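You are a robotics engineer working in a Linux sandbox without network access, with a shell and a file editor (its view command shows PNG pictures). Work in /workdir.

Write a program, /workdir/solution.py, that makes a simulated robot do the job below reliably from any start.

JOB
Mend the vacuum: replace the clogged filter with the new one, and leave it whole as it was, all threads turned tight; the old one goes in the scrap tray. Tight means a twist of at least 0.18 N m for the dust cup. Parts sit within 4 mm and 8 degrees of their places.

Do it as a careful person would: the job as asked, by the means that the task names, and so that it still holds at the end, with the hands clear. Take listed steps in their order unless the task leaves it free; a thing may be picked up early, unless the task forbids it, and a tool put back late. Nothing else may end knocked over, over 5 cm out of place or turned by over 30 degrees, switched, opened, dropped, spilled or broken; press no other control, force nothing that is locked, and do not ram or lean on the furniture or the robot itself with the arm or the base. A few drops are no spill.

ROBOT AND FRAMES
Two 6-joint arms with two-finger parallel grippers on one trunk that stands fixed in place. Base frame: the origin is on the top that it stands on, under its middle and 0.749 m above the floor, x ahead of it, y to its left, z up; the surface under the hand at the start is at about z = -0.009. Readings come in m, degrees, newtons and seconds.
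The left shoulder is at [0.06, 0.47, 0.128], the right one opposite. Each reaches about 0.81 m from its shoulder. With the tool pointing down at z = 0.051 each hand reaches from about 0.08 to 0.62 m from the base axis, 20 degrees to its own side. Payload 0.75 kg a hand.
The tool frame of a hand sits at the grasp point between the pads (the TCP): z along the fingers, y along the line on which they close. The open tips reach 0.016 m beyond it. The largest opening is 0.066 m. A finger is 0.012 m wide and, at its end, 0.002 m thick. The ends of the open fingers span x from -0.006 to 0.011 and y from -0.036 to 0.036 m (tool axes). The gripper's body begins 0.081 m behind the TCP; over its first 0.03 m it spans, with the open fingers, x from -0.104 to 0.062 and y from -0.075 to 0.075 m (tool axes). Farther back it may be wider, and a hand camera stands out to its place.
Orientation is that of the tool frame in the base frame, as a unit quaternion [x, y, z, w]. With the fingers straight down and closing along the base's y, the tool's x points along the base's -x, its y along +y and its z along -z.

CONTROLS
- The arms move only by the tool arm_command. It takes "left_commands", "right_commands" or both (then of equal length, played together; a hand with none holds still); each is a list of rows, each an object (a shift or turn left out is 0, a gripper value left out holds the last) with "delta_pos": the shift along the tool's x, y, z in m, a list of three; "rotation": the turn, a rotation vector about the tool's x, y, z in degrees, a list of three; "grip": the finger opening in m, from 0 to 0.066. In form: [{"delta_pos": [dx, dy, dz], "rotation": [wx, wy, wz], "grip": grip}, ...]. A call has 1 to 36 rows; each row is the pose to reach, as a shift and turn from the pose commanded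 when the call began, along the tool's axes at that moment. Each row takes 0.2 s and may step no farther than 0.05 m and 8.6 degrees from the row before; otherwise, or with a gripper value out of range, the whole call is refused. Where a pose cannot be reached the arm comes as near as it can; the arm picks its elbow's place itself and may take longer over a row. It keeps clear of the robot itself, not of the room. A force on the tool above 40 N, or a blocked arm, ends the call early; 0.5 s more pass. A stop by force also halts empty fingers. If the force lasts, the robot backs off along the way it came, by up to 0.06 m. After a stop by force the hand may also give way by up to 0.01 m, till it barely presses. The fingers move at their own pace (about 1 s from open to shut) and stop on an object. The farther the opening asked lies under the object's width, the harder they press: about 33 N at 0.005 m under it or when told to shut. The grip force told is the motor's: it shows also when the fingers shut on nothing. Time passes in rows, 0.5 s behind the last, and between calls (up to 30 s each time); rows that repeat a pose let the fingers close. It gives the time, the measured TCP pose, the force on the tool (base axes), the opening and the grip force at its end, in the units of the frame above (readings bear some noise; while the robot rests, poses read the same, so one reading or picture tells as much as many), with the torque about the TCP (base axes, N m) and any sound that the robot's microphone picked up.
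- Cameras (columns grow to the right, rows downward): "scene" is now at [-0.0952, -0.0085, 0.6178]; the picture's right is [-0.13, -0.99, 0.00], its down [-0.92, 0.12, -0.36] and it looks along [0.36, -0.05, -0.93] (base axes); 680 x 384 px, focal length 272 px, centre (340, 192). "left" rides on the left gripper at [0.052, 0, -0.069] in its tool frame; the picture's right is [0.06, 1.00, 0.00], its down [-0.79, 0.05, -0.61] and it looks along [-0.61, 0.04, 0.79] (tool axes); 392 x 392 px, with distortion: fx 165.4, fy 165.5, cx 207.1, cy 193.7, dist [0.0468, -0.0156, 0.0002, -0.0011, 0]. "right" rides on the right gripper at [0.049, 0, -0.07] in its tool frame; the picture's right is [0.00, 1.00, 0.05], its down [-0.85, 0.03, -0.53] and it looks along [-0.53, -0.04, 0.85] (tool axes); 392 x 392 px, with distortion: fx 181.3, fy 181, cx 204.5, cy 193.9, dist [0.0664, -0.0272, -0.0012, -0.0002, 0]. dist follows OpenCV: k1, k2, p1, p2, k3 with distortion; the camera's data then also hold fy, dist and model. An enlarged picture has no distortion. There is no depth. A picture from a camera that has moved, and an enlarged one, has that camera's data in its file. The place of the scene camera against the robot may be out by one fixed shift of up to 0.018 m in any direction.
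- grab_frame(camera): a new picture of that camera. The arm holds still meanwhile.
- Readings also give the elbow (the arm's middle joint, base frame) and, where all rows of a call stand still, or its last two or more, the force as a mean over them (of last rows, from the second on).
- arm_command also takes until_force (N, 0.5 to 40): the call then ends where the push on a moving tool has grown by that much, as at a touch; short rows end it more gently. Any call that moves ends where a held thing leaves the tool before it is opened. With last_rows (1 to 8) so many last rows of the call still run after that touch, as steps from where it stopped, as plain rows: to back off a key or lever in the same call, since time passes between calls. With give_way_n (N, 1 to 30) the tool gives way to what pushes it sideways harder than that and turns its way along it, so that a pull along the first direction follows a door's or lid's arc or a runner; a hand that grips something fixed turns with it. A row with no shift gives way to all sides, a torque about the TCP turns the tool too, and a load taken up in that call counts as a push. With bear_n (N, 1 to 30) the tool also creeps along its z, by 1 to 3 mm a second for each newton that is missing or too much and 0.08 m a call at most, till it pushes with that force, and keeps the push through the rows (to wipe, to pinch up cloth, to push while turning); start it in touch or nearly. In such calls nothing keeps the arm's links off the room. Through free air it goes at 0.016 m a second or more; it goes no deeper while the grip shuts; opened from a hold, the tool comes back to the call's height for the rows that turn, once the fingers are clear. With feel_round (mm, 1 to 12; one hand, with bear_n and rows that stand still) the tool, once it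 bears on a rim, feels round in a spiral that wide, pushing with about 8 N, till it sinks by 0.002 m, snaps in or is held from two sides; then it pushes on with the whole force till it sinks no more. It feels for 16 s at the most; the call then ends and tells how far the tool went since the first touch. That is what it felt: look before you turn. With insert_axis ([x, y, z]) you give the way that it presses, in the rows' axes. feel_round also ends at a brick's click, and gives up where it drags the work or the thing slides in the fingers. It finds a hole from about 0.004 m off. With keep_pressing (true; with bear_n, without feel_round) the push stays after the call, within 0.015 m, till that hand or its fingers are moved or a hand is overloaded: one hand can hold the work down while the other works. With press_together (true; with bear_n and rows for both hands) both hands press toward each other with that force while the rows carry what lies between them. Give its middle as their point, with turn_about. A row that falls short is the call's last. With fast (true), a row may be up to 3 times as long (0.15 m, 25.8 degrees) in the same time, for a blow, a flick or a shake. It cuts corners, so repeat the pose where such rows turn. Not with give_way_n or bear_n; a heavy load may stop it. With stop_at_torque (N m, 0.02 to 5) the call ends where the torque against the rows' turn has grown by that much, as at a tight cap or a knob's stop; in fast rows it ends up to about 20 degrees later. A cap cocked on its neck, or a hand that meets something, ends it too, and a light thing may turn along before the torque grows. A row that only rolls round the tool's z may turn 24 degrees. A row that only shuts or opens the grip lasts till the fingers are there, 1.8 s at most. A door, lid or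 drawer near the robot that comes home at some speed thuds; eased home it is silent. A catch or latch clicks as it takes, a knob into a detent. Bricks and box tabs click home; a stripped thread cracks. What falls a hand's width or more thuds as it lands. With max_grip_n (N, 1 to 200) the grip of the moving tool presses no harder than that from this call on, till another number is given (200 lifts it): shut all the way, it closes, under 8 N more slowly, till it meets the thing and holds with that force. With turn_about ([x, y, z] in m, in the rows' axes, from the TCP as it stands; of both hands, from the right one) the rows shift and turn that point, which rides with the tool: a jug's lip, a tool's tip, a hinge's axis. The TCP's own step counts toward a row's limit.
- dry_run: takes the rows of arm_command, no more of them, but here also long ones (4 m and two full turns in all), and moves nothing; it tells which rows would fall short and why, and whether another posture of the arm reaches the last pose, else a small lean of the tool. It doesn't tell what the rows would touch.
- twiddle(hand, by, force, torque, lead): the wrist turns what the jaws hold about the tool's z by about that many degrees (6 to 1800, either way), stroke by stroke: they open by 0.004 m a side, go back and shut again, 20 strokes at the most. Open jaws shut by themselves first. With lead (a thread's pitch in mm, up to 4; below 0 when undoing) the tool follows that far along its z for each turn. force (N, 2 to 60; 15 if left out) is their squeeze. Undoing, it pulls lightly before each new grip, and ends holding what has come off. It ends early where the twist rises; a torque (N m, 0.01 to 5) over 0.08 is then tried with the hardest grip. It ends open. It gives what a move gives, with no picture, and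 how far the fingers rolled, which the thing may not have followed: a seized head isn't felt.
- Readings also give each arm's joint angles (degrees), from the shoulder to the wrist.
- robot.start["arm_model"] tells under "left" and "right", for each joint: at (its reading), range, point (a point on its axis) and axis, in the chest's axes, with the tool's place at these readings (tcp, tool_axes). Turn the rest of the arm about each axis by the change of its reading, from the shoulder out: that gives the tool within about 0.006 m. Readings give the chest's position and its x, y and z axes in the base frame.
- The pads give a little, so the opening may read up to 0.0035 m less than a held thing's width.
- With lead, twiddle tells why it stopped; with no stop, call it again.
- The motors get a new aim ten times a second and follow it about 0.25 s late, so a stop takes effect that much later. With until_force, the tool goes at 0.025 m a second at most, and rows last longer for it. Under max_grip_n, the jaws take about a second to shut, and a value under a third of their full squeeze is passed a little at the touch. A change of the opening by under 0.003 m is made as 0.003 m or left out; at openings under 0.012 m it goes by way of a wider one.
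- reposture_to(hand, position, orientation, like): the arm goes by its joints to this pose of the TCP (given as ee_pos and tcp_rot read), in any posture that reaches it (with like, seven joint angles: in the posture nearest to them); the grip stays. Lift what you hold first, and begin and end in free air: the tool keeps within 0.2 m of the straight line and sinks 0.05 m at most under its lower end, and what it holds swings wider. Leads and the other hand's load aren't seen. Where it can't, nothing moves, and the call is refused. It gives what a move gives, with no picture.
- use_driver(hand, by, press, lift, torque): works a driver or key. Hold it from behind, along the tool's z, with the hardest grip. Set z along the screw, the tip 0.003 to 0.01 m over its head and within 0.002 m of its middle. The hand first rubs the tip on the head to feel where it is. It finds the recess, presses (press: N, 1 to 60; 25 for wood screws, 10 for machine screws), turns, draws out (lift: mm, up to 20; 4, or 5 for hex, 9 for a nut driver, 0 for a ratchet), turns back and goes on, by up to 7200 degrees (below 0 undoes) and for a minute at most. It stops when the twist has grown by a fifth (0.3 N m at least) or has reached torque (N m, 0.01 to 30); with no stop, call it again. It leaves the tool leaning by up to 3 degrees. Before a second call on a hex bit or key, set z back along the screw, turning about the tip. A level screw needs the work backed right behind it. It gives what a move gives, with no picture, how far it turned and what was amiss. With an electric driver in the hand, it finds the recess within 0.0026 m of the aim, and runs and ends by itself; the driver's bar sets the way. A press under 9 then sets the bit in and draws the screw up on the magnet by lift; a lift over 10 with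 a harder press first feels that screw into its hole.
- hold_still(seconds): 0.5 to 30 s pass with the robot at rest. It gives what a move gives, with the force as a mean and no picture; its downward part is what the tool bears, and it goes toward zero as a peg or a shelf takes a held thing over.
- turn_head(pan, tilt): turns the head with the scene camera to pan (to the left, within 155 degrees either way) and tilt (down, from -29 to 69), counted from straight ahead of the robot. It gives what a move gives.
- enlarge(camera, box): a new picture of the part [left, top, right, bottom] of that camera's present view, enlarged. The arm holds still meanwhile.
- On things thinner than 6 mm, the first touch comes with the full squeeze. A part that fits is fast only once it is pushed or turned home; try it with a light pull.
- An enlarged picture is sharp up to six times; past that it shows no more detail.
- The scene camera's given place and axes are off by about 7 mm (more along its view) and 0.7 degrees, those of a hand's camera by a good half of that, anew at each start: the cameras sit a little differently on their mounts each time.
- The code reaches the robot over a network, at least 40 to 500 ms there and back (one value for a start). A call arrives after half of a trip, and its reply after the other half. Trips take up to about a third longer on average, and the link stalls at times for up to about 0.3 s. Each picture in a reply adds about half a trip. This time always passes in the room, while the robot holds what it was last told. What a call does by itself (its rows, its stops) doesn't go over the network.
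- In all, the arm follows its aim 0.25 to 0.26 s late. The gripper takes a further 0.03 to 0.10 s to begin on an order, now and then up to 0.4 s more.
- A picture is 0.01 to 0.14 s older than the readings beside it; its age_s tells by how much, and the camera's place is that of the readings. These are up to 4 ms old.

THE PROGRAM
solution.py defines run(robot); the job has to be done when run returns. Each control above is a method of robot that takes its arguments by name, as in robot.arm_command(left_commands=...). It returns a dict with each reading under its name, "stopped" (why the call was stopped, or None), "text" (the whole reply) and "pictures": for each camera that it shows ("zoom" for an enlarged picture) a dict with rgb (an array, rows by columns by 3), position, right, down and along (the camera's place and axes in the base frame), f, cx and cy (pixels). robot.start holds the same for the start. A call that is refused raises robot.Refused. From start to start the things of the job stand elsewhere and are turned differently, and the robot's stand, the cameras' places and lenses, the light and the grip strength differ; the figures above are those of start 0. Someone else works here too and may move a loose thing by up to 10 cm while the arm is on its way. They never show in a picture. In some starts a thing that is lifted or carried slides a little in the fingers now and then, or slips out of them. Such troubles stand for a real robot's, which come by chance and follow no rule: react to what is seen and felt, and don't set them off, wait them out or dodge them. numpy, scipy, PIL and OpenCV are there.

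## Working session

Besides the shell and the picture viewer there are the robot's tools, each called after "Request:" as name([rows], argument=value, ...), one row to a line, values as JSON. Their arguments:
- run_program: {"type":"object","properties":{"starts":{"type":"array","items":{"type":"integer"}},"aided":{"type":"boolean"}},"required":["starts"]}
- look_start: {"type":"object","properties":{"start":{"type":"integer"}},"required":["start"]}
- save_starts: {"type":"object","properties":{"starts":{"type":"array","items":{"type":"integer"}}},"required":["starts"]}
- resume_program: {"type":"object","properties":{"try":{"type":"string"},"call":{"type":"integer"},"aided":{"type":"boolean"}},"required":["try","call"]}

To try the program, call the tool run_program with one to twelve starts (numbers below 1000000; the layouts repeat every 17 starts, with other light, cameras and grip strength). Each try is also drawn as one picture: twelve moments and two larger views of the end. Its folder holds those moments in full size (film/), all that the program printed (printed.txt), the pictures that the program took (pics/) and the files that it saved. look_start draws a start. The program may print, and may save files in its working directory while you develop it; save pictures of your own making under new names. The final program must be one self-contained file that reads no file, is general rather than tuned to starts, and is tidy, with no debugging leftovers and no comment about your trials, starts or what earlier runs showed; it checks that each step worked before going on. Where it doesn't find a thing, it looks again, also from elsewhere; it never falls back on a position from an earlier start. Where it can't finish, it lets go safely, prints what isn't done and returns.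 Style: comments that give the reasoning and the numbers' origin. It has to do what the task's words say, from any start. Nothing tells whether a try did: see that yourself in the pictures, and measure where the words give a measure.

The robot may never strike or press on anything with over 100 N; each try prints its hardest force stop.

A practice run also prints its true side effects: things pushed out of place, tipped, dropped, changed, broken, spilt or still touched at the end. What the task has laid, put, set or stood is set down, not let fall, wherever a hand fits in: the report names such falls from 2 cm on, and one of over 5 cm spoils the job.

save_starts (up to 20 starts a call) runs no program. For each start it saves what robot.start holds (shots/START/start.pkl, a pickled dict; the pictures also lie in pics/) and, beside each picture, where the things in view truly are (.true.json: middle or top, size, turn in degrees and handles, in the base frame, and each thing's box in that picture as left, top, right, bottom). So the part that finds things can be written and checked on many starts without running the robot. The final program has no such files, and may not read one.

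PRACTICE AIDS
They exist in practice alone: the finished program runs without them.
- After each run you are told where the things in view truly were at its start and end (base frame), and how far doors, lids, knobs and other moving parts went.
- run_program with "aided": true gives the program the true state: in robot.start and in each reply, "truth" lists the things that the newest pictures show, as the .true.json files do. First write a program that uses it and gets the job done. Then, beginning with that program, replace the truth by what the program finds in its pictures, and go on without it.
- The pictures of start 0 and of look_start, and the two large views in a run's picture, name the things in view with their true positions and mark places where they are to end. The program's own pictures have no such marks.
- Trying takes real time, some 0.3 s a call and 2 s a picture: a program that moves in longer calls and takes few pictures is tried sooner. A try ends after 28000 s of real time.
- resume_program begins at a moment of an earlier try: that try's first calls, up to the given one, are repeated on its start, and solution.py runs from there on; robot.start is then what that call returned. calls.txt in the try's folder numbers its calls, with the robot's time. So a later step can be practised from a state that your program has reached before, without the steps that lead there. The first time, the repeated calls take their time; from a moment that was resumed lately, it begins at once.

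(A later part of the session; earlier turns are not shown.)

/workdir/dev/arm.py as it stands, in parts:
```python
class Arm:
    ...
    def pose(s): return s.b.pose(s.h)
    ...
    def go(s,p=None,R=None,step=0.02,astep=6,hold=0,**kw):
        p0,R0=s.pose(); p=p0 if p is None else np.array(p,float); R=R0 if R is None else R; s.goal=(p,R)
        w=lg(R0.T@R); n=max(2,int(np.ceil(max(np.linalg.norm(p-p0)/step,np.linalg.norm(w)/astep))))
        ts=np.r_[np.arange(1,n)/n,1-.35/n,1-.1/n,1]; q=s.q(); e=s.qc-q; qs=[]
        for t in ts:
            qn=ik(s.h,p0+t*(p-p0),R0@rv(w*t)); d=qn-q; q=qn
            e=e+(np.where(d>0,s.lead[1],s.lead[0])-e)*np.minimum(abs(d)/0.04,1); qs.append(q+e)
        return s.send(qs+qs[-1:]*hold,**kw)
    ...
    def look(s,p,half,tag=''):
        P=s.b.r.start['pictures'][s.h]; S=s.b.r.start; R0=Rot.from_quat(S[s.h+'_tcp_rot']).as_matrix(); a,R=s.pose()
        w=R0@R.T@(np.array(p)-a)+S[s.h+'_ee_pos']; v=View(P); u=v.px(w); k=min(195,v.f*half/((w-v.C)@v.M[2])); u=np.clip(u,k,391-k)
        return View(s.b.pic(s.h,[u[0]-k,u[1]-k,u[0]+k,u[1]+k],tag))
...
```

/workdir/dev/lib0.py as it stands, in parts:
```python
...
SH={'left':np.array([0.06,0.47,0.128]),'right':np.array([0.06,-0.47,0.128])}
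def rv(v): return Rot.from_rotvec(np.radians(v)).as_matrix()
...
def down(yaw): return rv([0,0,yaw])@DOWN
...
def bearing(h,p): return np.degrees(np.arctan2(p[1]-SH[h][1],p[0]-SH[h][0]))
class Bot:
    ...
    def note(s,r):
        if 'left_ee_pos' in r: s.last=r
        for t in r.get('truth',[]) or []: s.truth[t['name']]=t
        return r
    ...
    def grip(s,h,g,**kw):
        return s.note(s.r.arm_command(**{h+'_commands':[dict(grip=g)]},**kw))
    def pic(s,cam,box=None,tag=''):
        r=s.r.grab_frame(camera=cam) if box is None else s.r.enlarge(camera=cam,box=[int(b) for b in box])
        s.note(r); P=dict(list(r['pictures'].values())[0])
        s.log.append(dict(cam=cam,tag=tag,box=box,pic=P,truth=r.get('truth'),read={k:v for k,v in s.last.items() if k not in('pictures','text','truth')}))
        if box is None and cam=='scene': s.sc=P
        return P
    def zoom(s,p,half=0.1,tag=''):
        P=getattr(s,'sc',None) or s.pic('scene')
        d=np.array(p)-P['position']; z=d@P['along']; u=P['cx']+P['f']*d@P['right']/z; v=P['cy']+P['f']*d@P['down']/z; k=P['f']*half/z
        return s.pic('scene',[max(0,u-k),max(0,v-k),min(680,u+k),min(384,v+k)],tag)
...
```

Request:
resume_program(try="010_start4", call=153, aided=true)

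```text
start 4: the program ran to its end; ended at 405 s after 50 calls; force stops 1, the hardest at 40 N; side effects: kv body is still touched; kv cup is still touched; picture: runs/011_start4/film.png
truly, at the start (base frame, m): vacuum body middle [0.232, -0.108, 0.047], turned -89.0 degrees; new filter middle [0.371, 0.039, 0.023], turned 118.0 degrees; steel filter cage middle [0.232, -0.108, 0.118], turned -89.0 degrees; dust cup middle [0.232, -0.108, 0.137], turned -11.0 degrees; clogged filter middle [0.232, -0.108, 0.111], turned -89.0 degrees; scrap tray inside top [0.301, 0.373, 0.003], turned -76.0 degrees; vacuum leaflet middle [0.524, 0.115, 0.129], turned -80.0 degrees; scrap tray middle [0.301, 0.373, 0.013], turned -76.0 degrees
truly, at the end (base frame, m): vacuum body middle [0.231, -0.109, 0.049], turned -94.0 degrees; new filter middle [0.371, 0.039, 0.023], turned 118.0 degrees; steel filter cage middle [0.216, -0.053, 0.022], turned 143.0 degrees; dust cup middle [0.234, -0.105, 0.138], turned -148.0 degrees; clogged filter middle [0.233, -0.107, 0.112], turned -91.0 degrees; scrap tray inside top [0.301, 0.373, 0.003], turned -76.0 degrees; vacuum leaflet middle [0.524, 0.115, 0.129], turned -80.0 degrees
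1 z 181.1 Tz 0.40 Fz 0.6 HT -0.28 stops so far: 1, the hardest at 40 N       body [ 229 -109   49] y-94 t3 | cup [ 230 -105  138] y-143 t3
6 q6 -3.7 z 181.1 Tz 0.27 Fz 3.4 HT -0.26 stops so far: 1, the hardest at 40 N       body [ 229 -109   49] y-94 t3 | cup [ 230 -105  138] y-144 t3
7 q6 -0.9 z 181.2 Tz 0.32 Fz 1.0 HT -0.25 stops so far: 1, the hardest at 40 N       body [ 229 -109   49] y-94 t3 | cup [ 230 -105  138] y-144 t3
8 q6 2.1 z 181.2 Tz 0.36 Fz 1.4 HT -0.30 stops so far: 1, the hardest at 40 N       body [ 229 -109   49] y-94 t3 | cup [ 230 -105  138] y-144 t3
9 q6 5.5 z 181.2 Tz 0.22 Fz 7.8 HT -0.17 stops so far: 1, the hardest at 40 N       body [ 229 -109   49] y-94 t3 | cup [ 230 -105  138] y-145 t3
10 q6 8.6 z 181.2 Tz 0.25 Fz 4.3 HT -0.18 stops so far: 1, the hardest at 40 N       body [ 230 -109   49] y-94 t3 | cup [ 231 -105  138] y-145 t3
11 q6 11.4 z 181.3 Tz 0.29 Fz 5.8 HT -0.30 stops so far: 1, the hardest at 40 N       body [ 230 -109   49] y-94 t3 | cup [ 231 -105  138] y-144 t3
12 q6 14.6 z 181.3 Tz 0.16 Fz 3.6 HT -0.20 stops so far: 1, the hardest at 40 N       body [ 230 -109   49] y-94 t3 | cup [ 232 -105  138] y-144 t3
13 q6 17.4 z 181.4 Tz 0.18 Fz 5.6 HT -0.24 stops so far: 1, the hardest at 40 N       body [ 230 -109   49] y-94 t3 | cup [ 232 -104  138] y-144 t3
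14 q6 20.3 z 181.3 Tz 0.27 Fz 6.3 HT -0.39 stops so far: 1, the hardest at 40 N       body [ 230 -109   49] y-94 t3 | cup [ 233 -104  138] y-144 t3
15 q6 23.3 z 181.4 Tz 0.24 Fz 7.3 HT -0.35 stops so far: 1, the hardest at 40 N       body [ 231 -109   49] y-94 t3 | cup [ 233 -104  138] y-144 t3
16 q6 25.9 z 181.4 Tz 0.37 Fz 6.1 HT -0.39 stops so far: 1, the hardest at 40 N       body [ 231 -109   49] y-94 t3 | cup [ 233 -104  138] y-144 t3
17 q6 28.8 z 181.4 Tz 0.42 Fz 7.3 HT -0.46 stops so far: 1, the hardest at 40 N       body [ 231 -109   49] y-94 t3 | cup [ 234 -104  138] y-145 t3
18 q6 31.8 z 181.5 Tz 0.38 Fz 3.5 HT -0.37 stops so far: 1, the hardest at 40 N       body [ 231 -109   49] y-94 t3 | cup [ 234 -104  138] y-145 t4
19 q6 34.4 z 181.5 Tz 0.41 Fz 2.9 HT -0.39 stops so far: 1, the hardest at 40 N       body [ 231 -109   49] y-94 t3 | cup [ 234 -105  138] y-147 t3
20 q6 38.2 z 181.4 Tz 0.31 Fz 3.4 HT -0.29 stops so far: 1, the hardest at 40 N       body [ 231 -109   49] y-94 t3 | cup [ 234 -105  138] y-148 t3
21 q6 41.2 z 181.4 Tz 0.30 Fz 2.3 HT -0.26 stops so far: 1, the hardest at 40 N       body [ 231 -109   49] y-94 t3 | cup [ 234 -105  138] y-148 t3
```

```bash
cd /workdir; d=$(ls -d runs/*|tail -1); head -15 $d/printed.txt
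```

```text
0 q6 10.5 z 182.2 Tz 0.05 Fz 23.8 HT -0.04 stops so far: 1, the hardest at 40 N       body [ 229 -110   48] y-90 t1 | cup [ 229 -108  140] y-152 t1
1 q6 10.4 z 182.7 Tz 0.06 Fz 25.2 HT -0.06 stops so far: 1, the hardest at 40 N       body [ 229 -110   48] y-90 t1 | cup [ 230 -109  139] y101 t1
2 q6 9.9 z 181.7 Tz 0.10 Fz 18.1 HT 0.18 stops so far: 1, the hardest at 40 N       body [ 229 -111   47] y-91 t0 | cup [ 229 -111  138] y33 t0
3 q6 10.1 z 181.7 Tz 0.07 Fz 15.6 HT -0.03 stops so far: 1, the hardest at 40 N       body [ 229 -111   48] y-92 t2 | cup [ 228 -114  138] y-74 t2
STOP 375.5 r [ 229.8 -106.2  181.1] e [ 1.1 -1.4 12. ] [  2.6  -0.2 -67.1] lead [ 0.04  1.43  0.6   0.31 -1.02 32.92] F [-0.7, -0.4, 4.0] T [0.16, -0.03, -0.23] w 0.0151 33.0 stops so far: 1, the hardest at 40 N stopped in row 10 (right hand): the torque grew by the amount asked; the commanded pose is now the measured one
4 q6 -22.3 z 181.1 Tz -0.23 Fz 4.0 HT 0.19 stops so far: 1, the hardest at 40 N stopped in row 10 (right hand): the torque grew by the amount asked; the commanded pose is now the measured one       body [ 229 -109   49] y-94 t3 | cup [ 229 -105  138] y-131 t3
stopped in row 10 (right hand): the torque grew by the amount asked; the commanded pose is now the measured one
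0 q6 -21.5 z 181.1 Tz 0.23 Fz 2.4 HT -0.20 stops so far: 1, the hardest at 40 N       body [ 229 -109   49] y-94 t3 | cup [ 229 -105  138] y-132 t3
1 q6 -18.5 z 181.1 Tz 0.29 Fz -0.9 HT -0.25 stops so far: 1, the hardest at 40 N       body [ 229 -109   49] y-94 t3 | cup [ 229 -105  138] y-135 t3
2 q6 -15.5 z 181.1 Tz 0.32 Fz 2.1 HT -0.25 stops so far: 1, the hardest at 40 N       body [ 229 -109   49] y-94 t3 | cup [ 229 -105  138] y-138 t3
3 q6 -12.9 z 181.1 Tz 0.36 Fz 1.5 HT -0.36 stops so far: 1, the hardest at 40 N       body [ 229 -109   49] y-94 t3 | cup [ 229 -105  138] y-140 t3
4 q6 -10.0 z 181.1 Tz 0.39 Fz 0.0 HT -0.31 stops so far: 1, the hardest at 40 N       body [ 229 -109   48] y-94 t3 | cup [ 229 -105  138] y-143 t3
5 q6 -7.1 z 181.1 Tz 0.40 Fz 0.6 HT -0.28 stops so far: 1, the hardest at 40 N       body [ 229 -109   49] y-94 t3 | cup [ 230 -105  138] y-143 t3
6 q6 -3.7 z 181.1 Tz 0.27 Fz 3.4 HT -0.26 stops so far: 1, the hardest at 40 N       body [ 229 -109   49] y-94 t3 | cup [ 230 -105  138] y-144 t3
7 q6 -0.9 z 181.2 Tz 0.32 Fz 1.0 HT -0.25 stops so far: 1, the hardest at 40 N       body [ 229 -109   49] y-94 t3 | cup [ 230 -105  138] y-144 t3
```

```bash
cd /workdir; d=$(ls -d runs/*|tail -1); sed -n '150,160p' $d/calls.txt; ls $d/film
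```

```text
150 297.6 s arm_command
151 299.4 s arm_command
152 301.1 s arm_command
153 304.9 s arm_command
154 306.0 s reposture_to
155 306.4 s grab_frame
156 307.8 s arm_command
157 311.1 s arm_command
158 313.2 s arm_command
159 314.9 s arm_command
160 318.6 s arm_command
00_186s.png
01_198s.png
02_221s.png
03_233s.png
04_246s.png
05_275s.png
06_290s.png
07_324s.png
08_345s.png
09_364s.png
10_404s.png
11_405s.png
```

View /workdir/runs/011_start4/film.png

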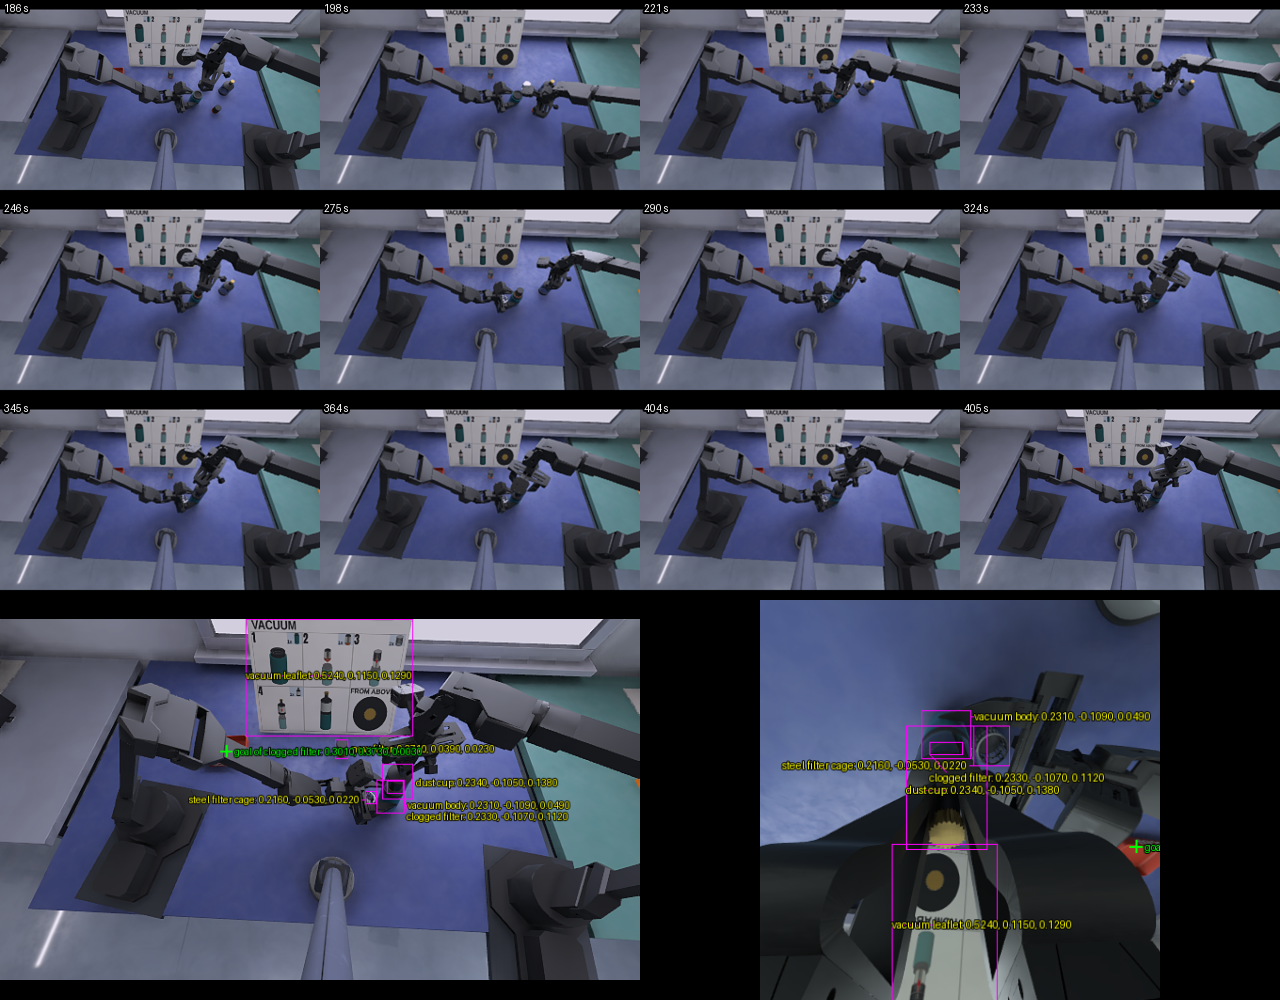

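```bash
cd /workdir
cat > dev/e9.py <<'E'
def main(b):
    for h in SH:
        A=Arm(b,h); p,R=A.pose(); y=bearing(h,p)
        A.go([*(SH[h]+rv([0,0,y])[:,0]*.25)[:2],.33],R,step=.03,astep=7)
        A.go(SH[h]+[.25,0,.202],down(0),step=.03,astep=7)
        p,R=A.pose(); A.look(p+R[:,2]*.003,.055,'finger'); b.grip(h,.03); A.look(p+R[:,2]*.003,.055,'finger')
    b.note(b.r.turn_head(pan=0,tilt=69)); b.pic('scene',tag='full')
    for x in (50,290):
        for y in (0,130): b.pic('scene',[x,y,x+340,y+192],'tile')
    for n,hf in (('vacuum body',.1),('new filter',.06)):
        if n in b.truth: b.zoom(np.array(b.truth[n]['centre'])+Z*.05*(hf>.09),hf,n)
E
cat dev/lib0.py dev/kin.py dev/vis.py dev/arm.py dev/e9.py > solution.py
```

```text
(no output)
```

Request:
run_program(starts=[17,18,19,20,22,23,24,25,26,27,29,32], aided=true)

```text
start 17: the program ran to its end; ended at 11 s after 18 calls; force stops 0; side effects: none; picture: runs/012_start17/film.png
truly, at the start (base frame, m): vacuum body middle [0.078, 0.271, 0.038], turned 139.0 degrees; new filter middle [0.064, 0.133, 0.015], turned -154.0 degrees; steel filter cage middle [0.078, 0.271, 0.108], turned 139.0 degrees; dust cup middle [0.078, 0.271, 0.127], turned -139.0 degrees; scrap tray inside top [0.081, -0.281, -0.005], turned 94.0 degrees; scrap tray middle [0.081, -0.281, 0.005], turned 94.0 degrees
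truly, at the end (base frame, m): vacuum body middle [0.078, 0.271, 0.038], turned 139.0 degrees; new filter middle [0.064, 0.133, 0.015], turned -154.0 degrees; steel filter cage middle [0.078, 0.271, 0.108], turned 139.0 degrees; dust cup middle [0.078, 0.271, 0.127], turned -139.0 degrees; scrap tray inside top [0.081, -0.281, -0.005], turned 94.0 degrees; scrap tray middle [0.081, -0.281, 0.005], turned 94.0 degrees

start 18: the program ran to its end; ended at 18 s after 18 calls; force stops 0; side effects: none; picture: runs/012_start18/film.png
truly, at the start (base frame, m): vacuum body middle [0.204, -0.076, 0.048], turned -118.0 degrees; new filter middle [0.153, -0.208, 0.023], turned 69.0 degrees; steel filter cage middle [0.204, -0.076, 0.12], turned -118.0 degrees; dust cup middle [0.204, -0.076, 0.139], turned -118.0 degrees; clogged filter middle [0.204, -0.076, 0.113], turned -118.0 degrees; scrap tray inside top [0.115, 0.217, 0.003], turned -89.0 degrees; vacuum leaflet middle [0.353, 0.049, 0.129], turned -79.0 degrees; scrap tray middle [0.115, 0.217, 0.012], turned -89.0 degrees
truly, at the end (base frame, m): vacuum body middle [0.204, -0.076, 0.048], turned -118.0 degrees; new filter middle [0.153, -0.208, 0.023], turned 69.0 degrees; steel filter cage middle [0.204, -0.076, 0.12], turned -118.0 degrees; dust cup middle [0.204, -0.076, 0.139], turned -118.0 degrees; clogged filter middle [0.204, -0.076, 0.113], turned -118.0 degrees; scrap tray inside top [0.115, 0.217, 0.003], turned -89.0 degrees

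start 19: the program ran to its end; ended at 21 s after 18 calls; force stops 0; side effects: none; picture: runs/012_start19/film.png
truly, at the start (base frame, m): vacuum body middle [0.174, -0.064, 0.04], turned -87.0 degrees; new filter middle [0.072, -0.117, 0.016], turned 15.0 degrees; steel filter cage middle [0.174, -0.064, 0.112], turned -87.0 degrees; dust cup middle [0.174, -0.064, 0.132], turned 39.0 degrees; clogged filter middle [0.174, -0.064, 0.105], turned -87.0 degrees; scrap tray inside top [0.437, 0.265, -0.005], turned -130.0 degrees; vacuum leaflet middle [0.39, -0.083, 0.119], turned -102.0 degrees; scrap tray middle [0.437, 0.265, 0.005], turned -130.0 degrees
truly, at the end (base frame, m): vacuum body middle [0.174, -0.064, 0.04], turned -87.0 degrees; new filter middle [0.072, -0.117, 0.016], turned 15.0 degrees; steel filter cage middle [0.174, -0.064, 0.112], turned -87.0 degrees; dust cup middle [0.174, -0.064, 0.132], turned 39.0 degrees; clogged filter middle [0.174, -0.064, 0.105], turned -87.0 degrees; scrap tray inside top [0.437, 0.265, -0.005], turned -130.0 degrees; scrap tray middle [0.437, 0.265, 0.005], turned -130.0 degrees

start 20: the program ran to its end; ended at 14 s after 18 calls; force stops 0; side effects: none; picture: runs/012_start20/film.png
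truly, at the start (base frame, m): vacuum body middle [0.316, -0.107, 0.041], turned -144.0 degrees; new filter middle [0.491, -0.3, 0.016], turned 160.0 degrees; steel filter cage middle [0.316, -0.107, 0.113], turned -144.0 degrees; dust cup middle [0.316, -0.107, 0.131], turned -144.0 degrees; clogged filter middle [0.316, -0.107, 0.106], turned -144.0 degrees; scrap tray inside top [0.198, 0.318, -0.005], turned -126.0 degrees; scrap tray middle [0.198, 0.318, 0.005], turned -126.0 degrees
truly, at the end (base frame, m): vacuum body middle [0.316, -0.107, 0.041], turned -144.0 degrees; new filter middle [0.491, -0.3, 0.016], turned 160.0 degrees; steel filter cage middle [0.316, -0.107, 0.113], turned -144.0 degrees; dust cup middle [0.316, -0.107, 0.131], turned -144.0 degrees; clogged filter middle [0.316, -0.107, 0.106], turned -144.0 degrees; scrap tray inside top [0.198, 0.318, -0.005], turned -126.0 degrees; scrap tray middle [0.198, 0.318, 0.005], turned -126.0 degrees

start 22: the program ran to its end; ended at 18 s after 18 calls; force stops 0; side effects: none; picture: runs/012_start22/film.png
truly, at the start (base frame, m): vacuum body middle [0.362, -0.136, 0.042], turned -52.0 degrees; new filter middle [0.333, -0.333, 0.021], turned 89.0 degrees; steel filter cage middle [0.362, -0.136, 0.104], turned -52.0 degrees; dust cup middle [0.362, -0.136, 0.122], turned 95.0 degrees; clogged filter middle [0.362, -0.136, 0.098], turned -52.0 degrees; scrap tray inside top [0.241, 0.288, 0.003], turned -73.0 degrees; vacuum leaflet middle [0.54, 0.112, 0.122], turned -75.0 degrees; scrap tray middle [0.241, 0.288, 0.013], turned -73.0 degrees
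truly, at the end (base frame, m): vacuum body middle [0.362, -0.136, 0.042], turned -52.0 degrees; new filter middle [0.333, -0.333, 0.021], turned 89.0 degrees; steel filter cage middle [0.362, -0.136, 0.104], turned -52.0 degrees; dust cup middle [0.362, -0.136, 0.122], turned 95.0 degrees; clogged filter middle [0.362, -0.136, 0.098], turned -52.0 degrees; scrap tray inside top [0.241, 0.288, 0.003], turned -73.0 degrees; scrap tray middle [0.241, 0.288, 0.013], turned -73.0 degrees

start 23: the program ran to its end; ended at 11 s after 18 calls; force stops 0; side effects: none; picture: runs/012_start23/film.png
truly, at the start (base frame, m): vacuum body middle [0.215, -0.2, 0.043], turned -71.0 degrees; new filter middle [0.377, -0.047, 0.02], turned -23.0 degrees; steel filter cage middle [0.215, -0.2, 0.113], turned -71.0 degrees; dust cup middle [0.215, -0.2, 0.133], turned 43.0 degrees; clogged filter middle [0.215, -0.2, 0.107], turned -71.0 degrees; scrap tray inside top [0.264, 0.463, -0.001], turned -65.0 degrees; scrap tray middle [0.264, 0.463, 0.009], turned -65.0 degrees
truly, at the end (base frame, m): vacuum body middle [0.215, -0.2, 0.043], turned -71.0 degrees; new filter middle [0.377, -0.047, 0.02], turned -23.0 degrees; steel filter cage middle [0.215, -0.2, 0.113], turned -71.0 degrees; dust cup middle [0.215, -0.2, 0.133], turned 43.0 degrees; clogged filter middle [0.215, -0.2, 0.107], turned -71.0 degrees; scrap tray inside top [0.264, 0.463, -0.001], turned -65.0 degrees; scrap tray middle [0.264, 0.463, 0.009], turned -65.0 degrees

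start 24: the program ran to its end; ended at 15 s after 18 calls; force stops 0; side effects: none; picture: runs/012_start24/film.png
truly, at the start (base frame, m): vacuum body middle [0.056, -0.216, 0.045], turned -33.0 degrees; new filter middle [0.238, -0.402, 0.022], turned 95.0 degrees; steel filter cage middle [0.056, -0.216, 0.115], turned -33.0 degrees; dust cup middle [0.056, -0.216, 0.133], turned -33.0 degrees; scrap tray inside top [0.221, 0.177, 0.002], turned -128.0 degrees; vacuum leaflet middle [0.439, -0.233, 0.123], turned -100.0 degrees; scrap tray middle [0.221, 0.177, 0.012], turned -128.0 degrees
truly, at the end (base frame, m): vacuum body middle [0.056, -0.216, 0.045], turned -33.0 degrees; new filter middle [0.238, -0.402, 0.022], turned 95.0 degrees; steel filter cage middle [0.056, -0.216, 0.115], turned -33.0 degrees; dust cup middle [0.056, -0.216, 0.133], turned -33.0 degrees; clogged filter middle [0.056, -0.216, 0.108], turned -33.0 degrees; scrap tray inside top [0.221, 0.177, 0.002], turned -128.0 degrees; vacuum leaflet middle [0.439, -0.233, 0.123], turned -100.0 degrees; scrap tray middle [0.221, 0.177, 0.012], turned -128.0 degrees

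start 25: the program ran to its end; ended at 15 s after 18 calls; force stops 0; side effects: none; picture: runs/012_start25/film.png
truly, at the start (base frame, m): vacuum body middle [0.136, -0.286, 0.035], turned -172.0 degrees; new filter middle [0.166, 0.082, 0.013], turned -111.0 degrees; steel filter cage middle [0.136, -0.286, 0.102], turned -172.0 degrees; dust cup middle [0.136, -0.286, 0.119], turned -172.0 degrees; clogged filter middle [0.136, -0.286, 0.095], turned -172.0 degrees; scrap tray inside top [0.313, 0.34, -0.006], turned -109.0 degrees; scrap tray middle [0.313, 0.34, 0.004], turned -109.0 degrees
truly, at the end (base frame, m): vacuum body middle [0.136, -0.286, 0.035], turned -172.0 degrees; new filter middle [0.166, 0.082, 0.013], turned -111.0 degrees; steel filter cage middle [0.136, -0.286, 0.102], turned -172.0 degrees; dust cup middle [0.136, -0.286, 0.119], turned -172.0 degrees; clogged filter middle [0.136, -0.286, 0.095], turned -172.0 degrees; scrap tray inside top [0.313, 0.34, -0.006], turned -109.0 degrees; scrap tray middle [0.313, 0.34, 0.004], turned -109.0 degrees

start 26: the program ran to its end; ended at 18 s after 18 calls; force stops 0; side effects: none; picture: runs/012_start26/film.png
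truly, at the start (base frame, m): vacuum body middle [0.259, -0.031, 0.039], turned -55.0 degrees; new filter middle [0.19, -0.461, 0.017], turned 54.0 degrees; steel filter cage middle [0.259, -0.031, 0.102], turned -55.0 degrees; dust cup middle [0.259, -0.031, 0.118], turned -55.0 degrees; clogged filter middle [0.259, -0.031, 0.096], turned -55.0 degrees; scrap tray inside top [0.358, 0.288, 0.0], turned -96.0 degrees; vacuum leaflet middle [0.517, -0.146, 0.121], turned -100.0 degrees; scrap tray middle [0.358, 0.288, 0.009], turned -96.0 degrees
truly, at the end (base frame, m): vacuum body middle [0.259, -0.031, 0.039], turned -55.0 degrees; new filter middle [0.19, -0.461, 0.017], turned 54.0 degrees; steel filter cage middle [0.259, -0.031, 0.102], turned -55.0 degrees; dust cup middle [0.259, -0.031, 0.118], turned -55.0 degrees; clogged filter middle [0.259, -0.031, 0.096], turned -55.0 degrees; scrap tray inside top [0.358, 0.288, 0.0], turned -96.0 degrees; scrap tray middle [0.358, 0.288, 0.009], turned -96.0 degrees

start 27: the program ran to its end; ended at 20 s after 18 calls; force stops 0; side effects: none; picture: runs/012_start27/film.png
truly, at the start (base frame, m): vacuum body middle [0.321, -0.26, 0.043], turned -95.0 degrees; new filter middle [0.407, -0.326, 0.019], turned -140.0 degrees; steel filter cage middle [0.321, -0.26, 0.114], turned -95.0 degrees; dust cup middle [0.321, -0.26, 0.132], turned -95.0 degrees; clogged filter middle [0.321, -0.26, 0.107], turned -95.0 degrees; scrap tray inside top [0.134, 0.255, -0.001], turned -90.0 degrees; scrap tray middle [0.134, 0.255, 0.009], turned -90.0 degrees; vacuum leaflet middle [0.498, -0.051, 0.123], turned -79.0 degrees
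truly, at the end (base frame, m): vacuum body middle [0.321, -0.26, 0.043], turned -95.0 degrees; new filter middle [0.407, -0.326, 0.019], turned -140.0 degrees; steel filter cage middle [0.321, -0.26, 0.114], turned -95.0 degrees; dust cup middle [0.321, -0.26, 0.132], turned -95.0 degrees; clogged filter middle [0.321, -0.26, 0.107], turned -95.0 degrees; scrap tray inside top [0.134, 0.255, -0.001], turned -90.0 degrees; scrap tray middle [0.134, 0.255, 0.009], turned -90.0 degrees

start 29: the program ran to its end; ended at 15 s after 18 calls; force stops 1, the hardest at 40 N; side effects: none; picture: runs/012_start29/film.png
truly, at the start (base frame, m): vacuum body middle [0.1, -0.079, 0.039], turned -136.0 degrees; new filter middle [0.079, -0.186, 0.018], turned -82.0 degrees; steel filter cage middle [0.1, -0.079, 0.103], turned -136.0 degrees; dust cup middle [0.1, -0.079, 0.12], turned -35.0 degrees; scrap tray inside top [0.215, 0.225, 0.0], turned -131.0 degrees; vacuum leaflet middle [0.345, -0.17, 0.125], turned -131.0 degrees; scrap tray middle [0.215, 0.225, 0.009], turned -131.0 degrees
truly, at the end (base frame, m): vacuum body middle [0.1, -0.079, 0.039], turned -136.0 degrees; new filter middle [0.079, -0.186, 0.018], turned -82.0 degrees; steel filter cage middle [0.1, -0.079, 0.103], turned -136.0 degrees; dust cup middle [0.1, -0.079, 0.12], turned -35.0 degrees; clogged filter middle [0.1, -0.079, 0.096], turned -136.0 degrees; scrap tray inside top [0.215, 0.225, 0.0], turned -131.0 degrees; vacuum leaflet middle [0.345, -0.17, 0.125], turned -131.0 degrees; scrap tray middle [0.215, 0.225, 0.009], turned -131.0 degrees
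STOP 10.7 r [ 291.1 -421.5  338.9] e [-18.9  48.5   8.9] [ 1.1 -1.3  0.7] lead [-11.27   2.78  -1.38  -1.17  -1.27 -10.89] F [-1.1, -0.7, -0.1] T [-0.02, 0.32, 0.08] w 0.0661 0.1 stops so far: 1, the hardest at 40 N stopped in row 6 (right hand): the force on the tool passed its limit at 40 N (the readings are from after the stop); the commanded pose is now the measured one

start 32: the program ran to its end; ended at 14 s after 18 calls; force stops 0; side effects: none; picture: runs/012_start32/film.png
truly, at the start (base frame, m): vacuum body middle [0.46, -0.122, 0.036], turned -179.0 degrees; new filter middle [0.253, -0.272, 0.013], turned -160.0 degrees; steel filter cage middle [0.46, -0.122, 0.102], turned -179.0 degrees; dust cup middle [0.46, -0.122, 0.12], turned -139.0 degrees; clogged filter middle [0.46, -0.122, 0.096], turned -179.0 degrees; scrap tray inside top [0.175, -0.075, -0.005], turned 139.0 degrees; scrap tray middle [0.175, -0.075, 0.004], turned 139.0 degrees; vacuum leaflet middle [0.648, -0.068, 0.115], turned -97.0 degrees
truly, at the end (base frame, m): vacuum body middle [0.46, -0.122, 0.036], turned -179.0 degrees; new filter middle [0.253, -0.272, 0.013], turned -160.0 degrees; steel filter cage middle [0.46, -0.122, 0.102], turned -179.0 degrees; dust cup middle [0.46, -0.122, 0.12], turned -139.0 degrees; clogged filter middle [0.46, -0.122, 0.096], turned -179.0 degrees; scrap tray inside top [0.175, -0.075, -0.005], turned 139.0 degrees
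```

```bash
cd /workdir && ls . dev runs && wc -l dev/*.py && cat dev/lib0.py dev/kin.py
```

```text
.:
dev
mont.py
pics
runs
shots
solution.py
start0

dev:
an2.py
an3.py
arm.py
e1.py
e2.py
e3.py
e4.py
e5.py
e6.py
e7.py
e8.py
e9.py
kin.py
lib0.py
vis.py

runs:
002_start0
003_start10
004_start16
005_start4
006_start4
007_start4
008_start4
009_start4
010_start4
011_start4
012_start17
012_start18
012_start19
012_start20
012_start22
012_start23
012_start24
012_start25
012_start26
012_start27
012_start29
012_start32
   17 dev/an2.py
    9 dev/an3.py
   39 dev/arm.py
   24 dev/e1.py
   25 dev/e2.py
   12 dev/e3.py
   25 dev/e4.py
   11 dev/e5.py
   16 dev/e6.py
   14 dev/e7.py
   13 dev/e8.py
   11 dev/e9.py
   22 dev/kin.py
   69 dev/lib0.py
   85 dev/vis.py
  392 total
import numpy as np, pickle, time
from scipy.spatial.transform import Rotation as Rot
np.set_printoptions(precision=4,suppress=True,linewidth=170)
SH={'left':np.array([0.06,0.47,0.128]),'right':np.array([0.06,-0.47,0.128])}
def rv(v): return Rot.from_rotvec(np.radians(v)).as_matrix()
def lg(R): return np.degrees(Rot.from_matrix(R).as_rotvec())
DOWN=np.diag([-1.,1,-1])
def down(yaw): return rv([0,0,yaw])@DOWN
def side(yaw,dip): return rv([0,0,yaw])@rv([0,-(90-dip),0])@DOWN
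def bearing(h,p): return np.degrees(np.arctan2(p[1]-SH[h][1],p[0]-SH[h][0]))
class Bot:
    def __init__(s,robot):
        s.r=robot; s.last=robot.start; s.log=[]; s.truth={}
        s.note(robot.start)
        s.cmd={h:s.pose(h) for h in SH}
    def note(s,r):
        if 'left_ee_pos' in r: s.last=r
        for t in r.get('truth',[]) or []: s.truth[t['name']]=t
        return r
    def pose(s,h): return np.array(s.last[h+'_ee_pos']),Rot.from_quat(s.last[h+'_tcp_rot']).as_matrix()
    def extra(s,r):
        return [l for l in r['text'].split('\n') if not l.startswith(('left_','right_','chest','head','clock'))]
    def show(s,h,tag=''):
        p,R=s.pose(h); c,Rc=s.cmd[h]; L=s.last
        print(tag,L['clock'],h[0],'p',p,'e',np.round((p-c)*1000,1),'re',np.round(lg(R@Rc.T),1),'F',L[h+'_wrist_force'],'T',L[h+'_torque'],'w',L[h+'_width'],L[h+'_gripper_force'],'q',L[h+'_joint angles'],s.extra(L))
    def tr(s,*names):
        for n in names or s.truth:
            t=s.truth.get(n)
            if t: print('     ',n,t.get('centre'),'yaw',t['yaw'],'tilt',t.get('tilt'),t.get('foot_top_z'))
    def rows(s,h,p,R,step=0.03,astep=7):
        c,Rc=s.cmd[h]; d=Rc.T@(p-c); w=lg(Rc.T@R)
        n=max(1,int(np.ceil(max(np.linalg.norm(d)/step,np.linalg.norm(w)/astep))))
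        return d,w,n
    def move(s,h,p=None,R=None,grip=None,step=0.03,astep=7,hold=0,**kw):
        p=s.cmd[h][0] if p is None else np.array(p,float); R=s.cmd[h][1] if R is None else R
        while True:
            d,w,n=s.rows(h,p,R,step,astep); m=min(n,36-hold)
            rows=[dict(delta_pos=(d*(i+1)/n).tolist(),rotation=(w*(i+1)/n).tolist()) for i in range(m)]
            rows+=[dict(rows[-1])]*hold
            if grip is not None: rows[0]['grip']=grip
            r=s.note(s.r.arm_command(**{h+'_commands':rows},**kw))
            c,Rc=s.cmd[h]; s.cmd[h]=(c+Rc@d*m/n,Rc@rv(w*m/n))
            if r['stopped']:
                s.show(h,'STOP'); s.cmd[h]=s.pose(h); return r
            if m==n: return r
    def settle(s,h,p,R,n=2,**kw):
        p=np.array(p,float)
        for i in range(n):
            a,Ra=s.pose(h); c,Rc=s.cmd[h]
            r=s.move(h,c+p-a,R@Ra.T@Rc,**kw)
            if r['stopped']: break
        return r
    def grip(s,h,g,**kw):
        return s.note(s.r.arm_command(**{h+'_commands':[dict(grip=g)]},**kw))
    def pic(s,cam,box=None,tag=''):
        r=s.r.grab_frame(camera=cam) if box is None else s.r.enlarge(camera=cam,box=[int(b) for b in box])
        s.note(r); P=dict(list(r['pictures'].values())[0])
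        s.log.append(dict(cam=cam,tag=tag,box=box,pic=P,truth=r.get('truth'),read={k:v for k,v in s.last.items() if k not in('pictures','text','truth')}))
        if box is None and cam=='scene': s.sc=P
        return P
    def zoom(s,p,half=0.1,tag=''):
        P=getattr(s,'sc',None) or s.pic('scene')
        d=np.array(p)-P['position']; z=d@P['along']; u=P['cx']+P['f']*d@P['right']/z; v=P['cy']+P['f']*d@P['down']/z; k=P['f']*half/z
        return s.pic('scene',[max(0,u-k),max(0,v-k),min(680,u+k),min(384,v+k)],tag)
    def save(s): pickle.dump(s.log,open('log.pkl','wb'))
def run(robot):
    b=Bot(robot)
    try: main(b)
    finally: b.save()
L1,L2,L3,BEND=0.30585,0.3,0.19975,11.228
SIGN={'right':np.ones(6),'left':np.array([-1,1,1,-1,1,-1.])}
def Rz(a): return rv([0,0,a])
def Ry(a): return rv([0,a,0])
def fk(h,q,jac=False):
    A=Rz(q[0]); e=SH[h]+A@Ry(q[1]+BEND)[:,2]*L1; B=A@Ry(q[1]+q[2]); w=e+B[:,2]*L2
    C=B@Rz(q[3]); R=C@Ry(q[4])@Rz(q[5]); p=w+R[:,2]*L3
    if not jac: return p,R
    ax=[A[:,2],A[:,1],A[:,1],B[:,2],C[:,1],R[:,2]]; pt=[SH[h],SH[h],e,w,w,w]
    return np.array([np.r_[np.cross(a,p-o),a] for a,o in zip(ax,pt)]).T
def ik(h,p,R):
    w=p-R[:,2]*L3-SH[h]; r=np.hypot(w[0],w[1]); d=min(np.linalg.norm(w),L1+L2-1e-4)
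    q1=np.degrees(np.arctan2(w[1],w[0])); a=np.degrees(np.arctan2(r,w[2]))
    up=a-np.degrees(np.arccos((L1**2+d*d-L2**2)/(2*L1*d))); fo=a+np.degrees(np.arccos((L2**2+d*d-L1**2)/(2*L2*d)))
    M=(Rz(q1)@Ry(fo)).T@R; sg=1 if M[0,2]>=0 else -1
    q4=np.degrees(np.arctan2(sg*M[1,2],sg*M[0,2])); N=Rz(-q4)@M
    return np.array([q1,up-BEND,fo-up+BEND,q4,np.degrees(np.arctan2(N[0,2],N[2,2])),np.degrees(np.arctan2(N[1,0],N[1,1]))])
def joints(b,h): return np.array(b.last[h+'_joint angles'])[[0,1,3,4,5,6]]*SIGN[h]
def repost(b,h,p,R):
    p=np.array(p,float); q=ik(h,p,R)*SIGN[h]
    r=b.note(b.r.reposture_to(hand=h,position=p.tolist(),orientation=Rot.from_matrix(R).as_quat().tolist(),like=np.insert(q,2,0).tolist()))
    b.cmd[h]=(p,R); return r
```

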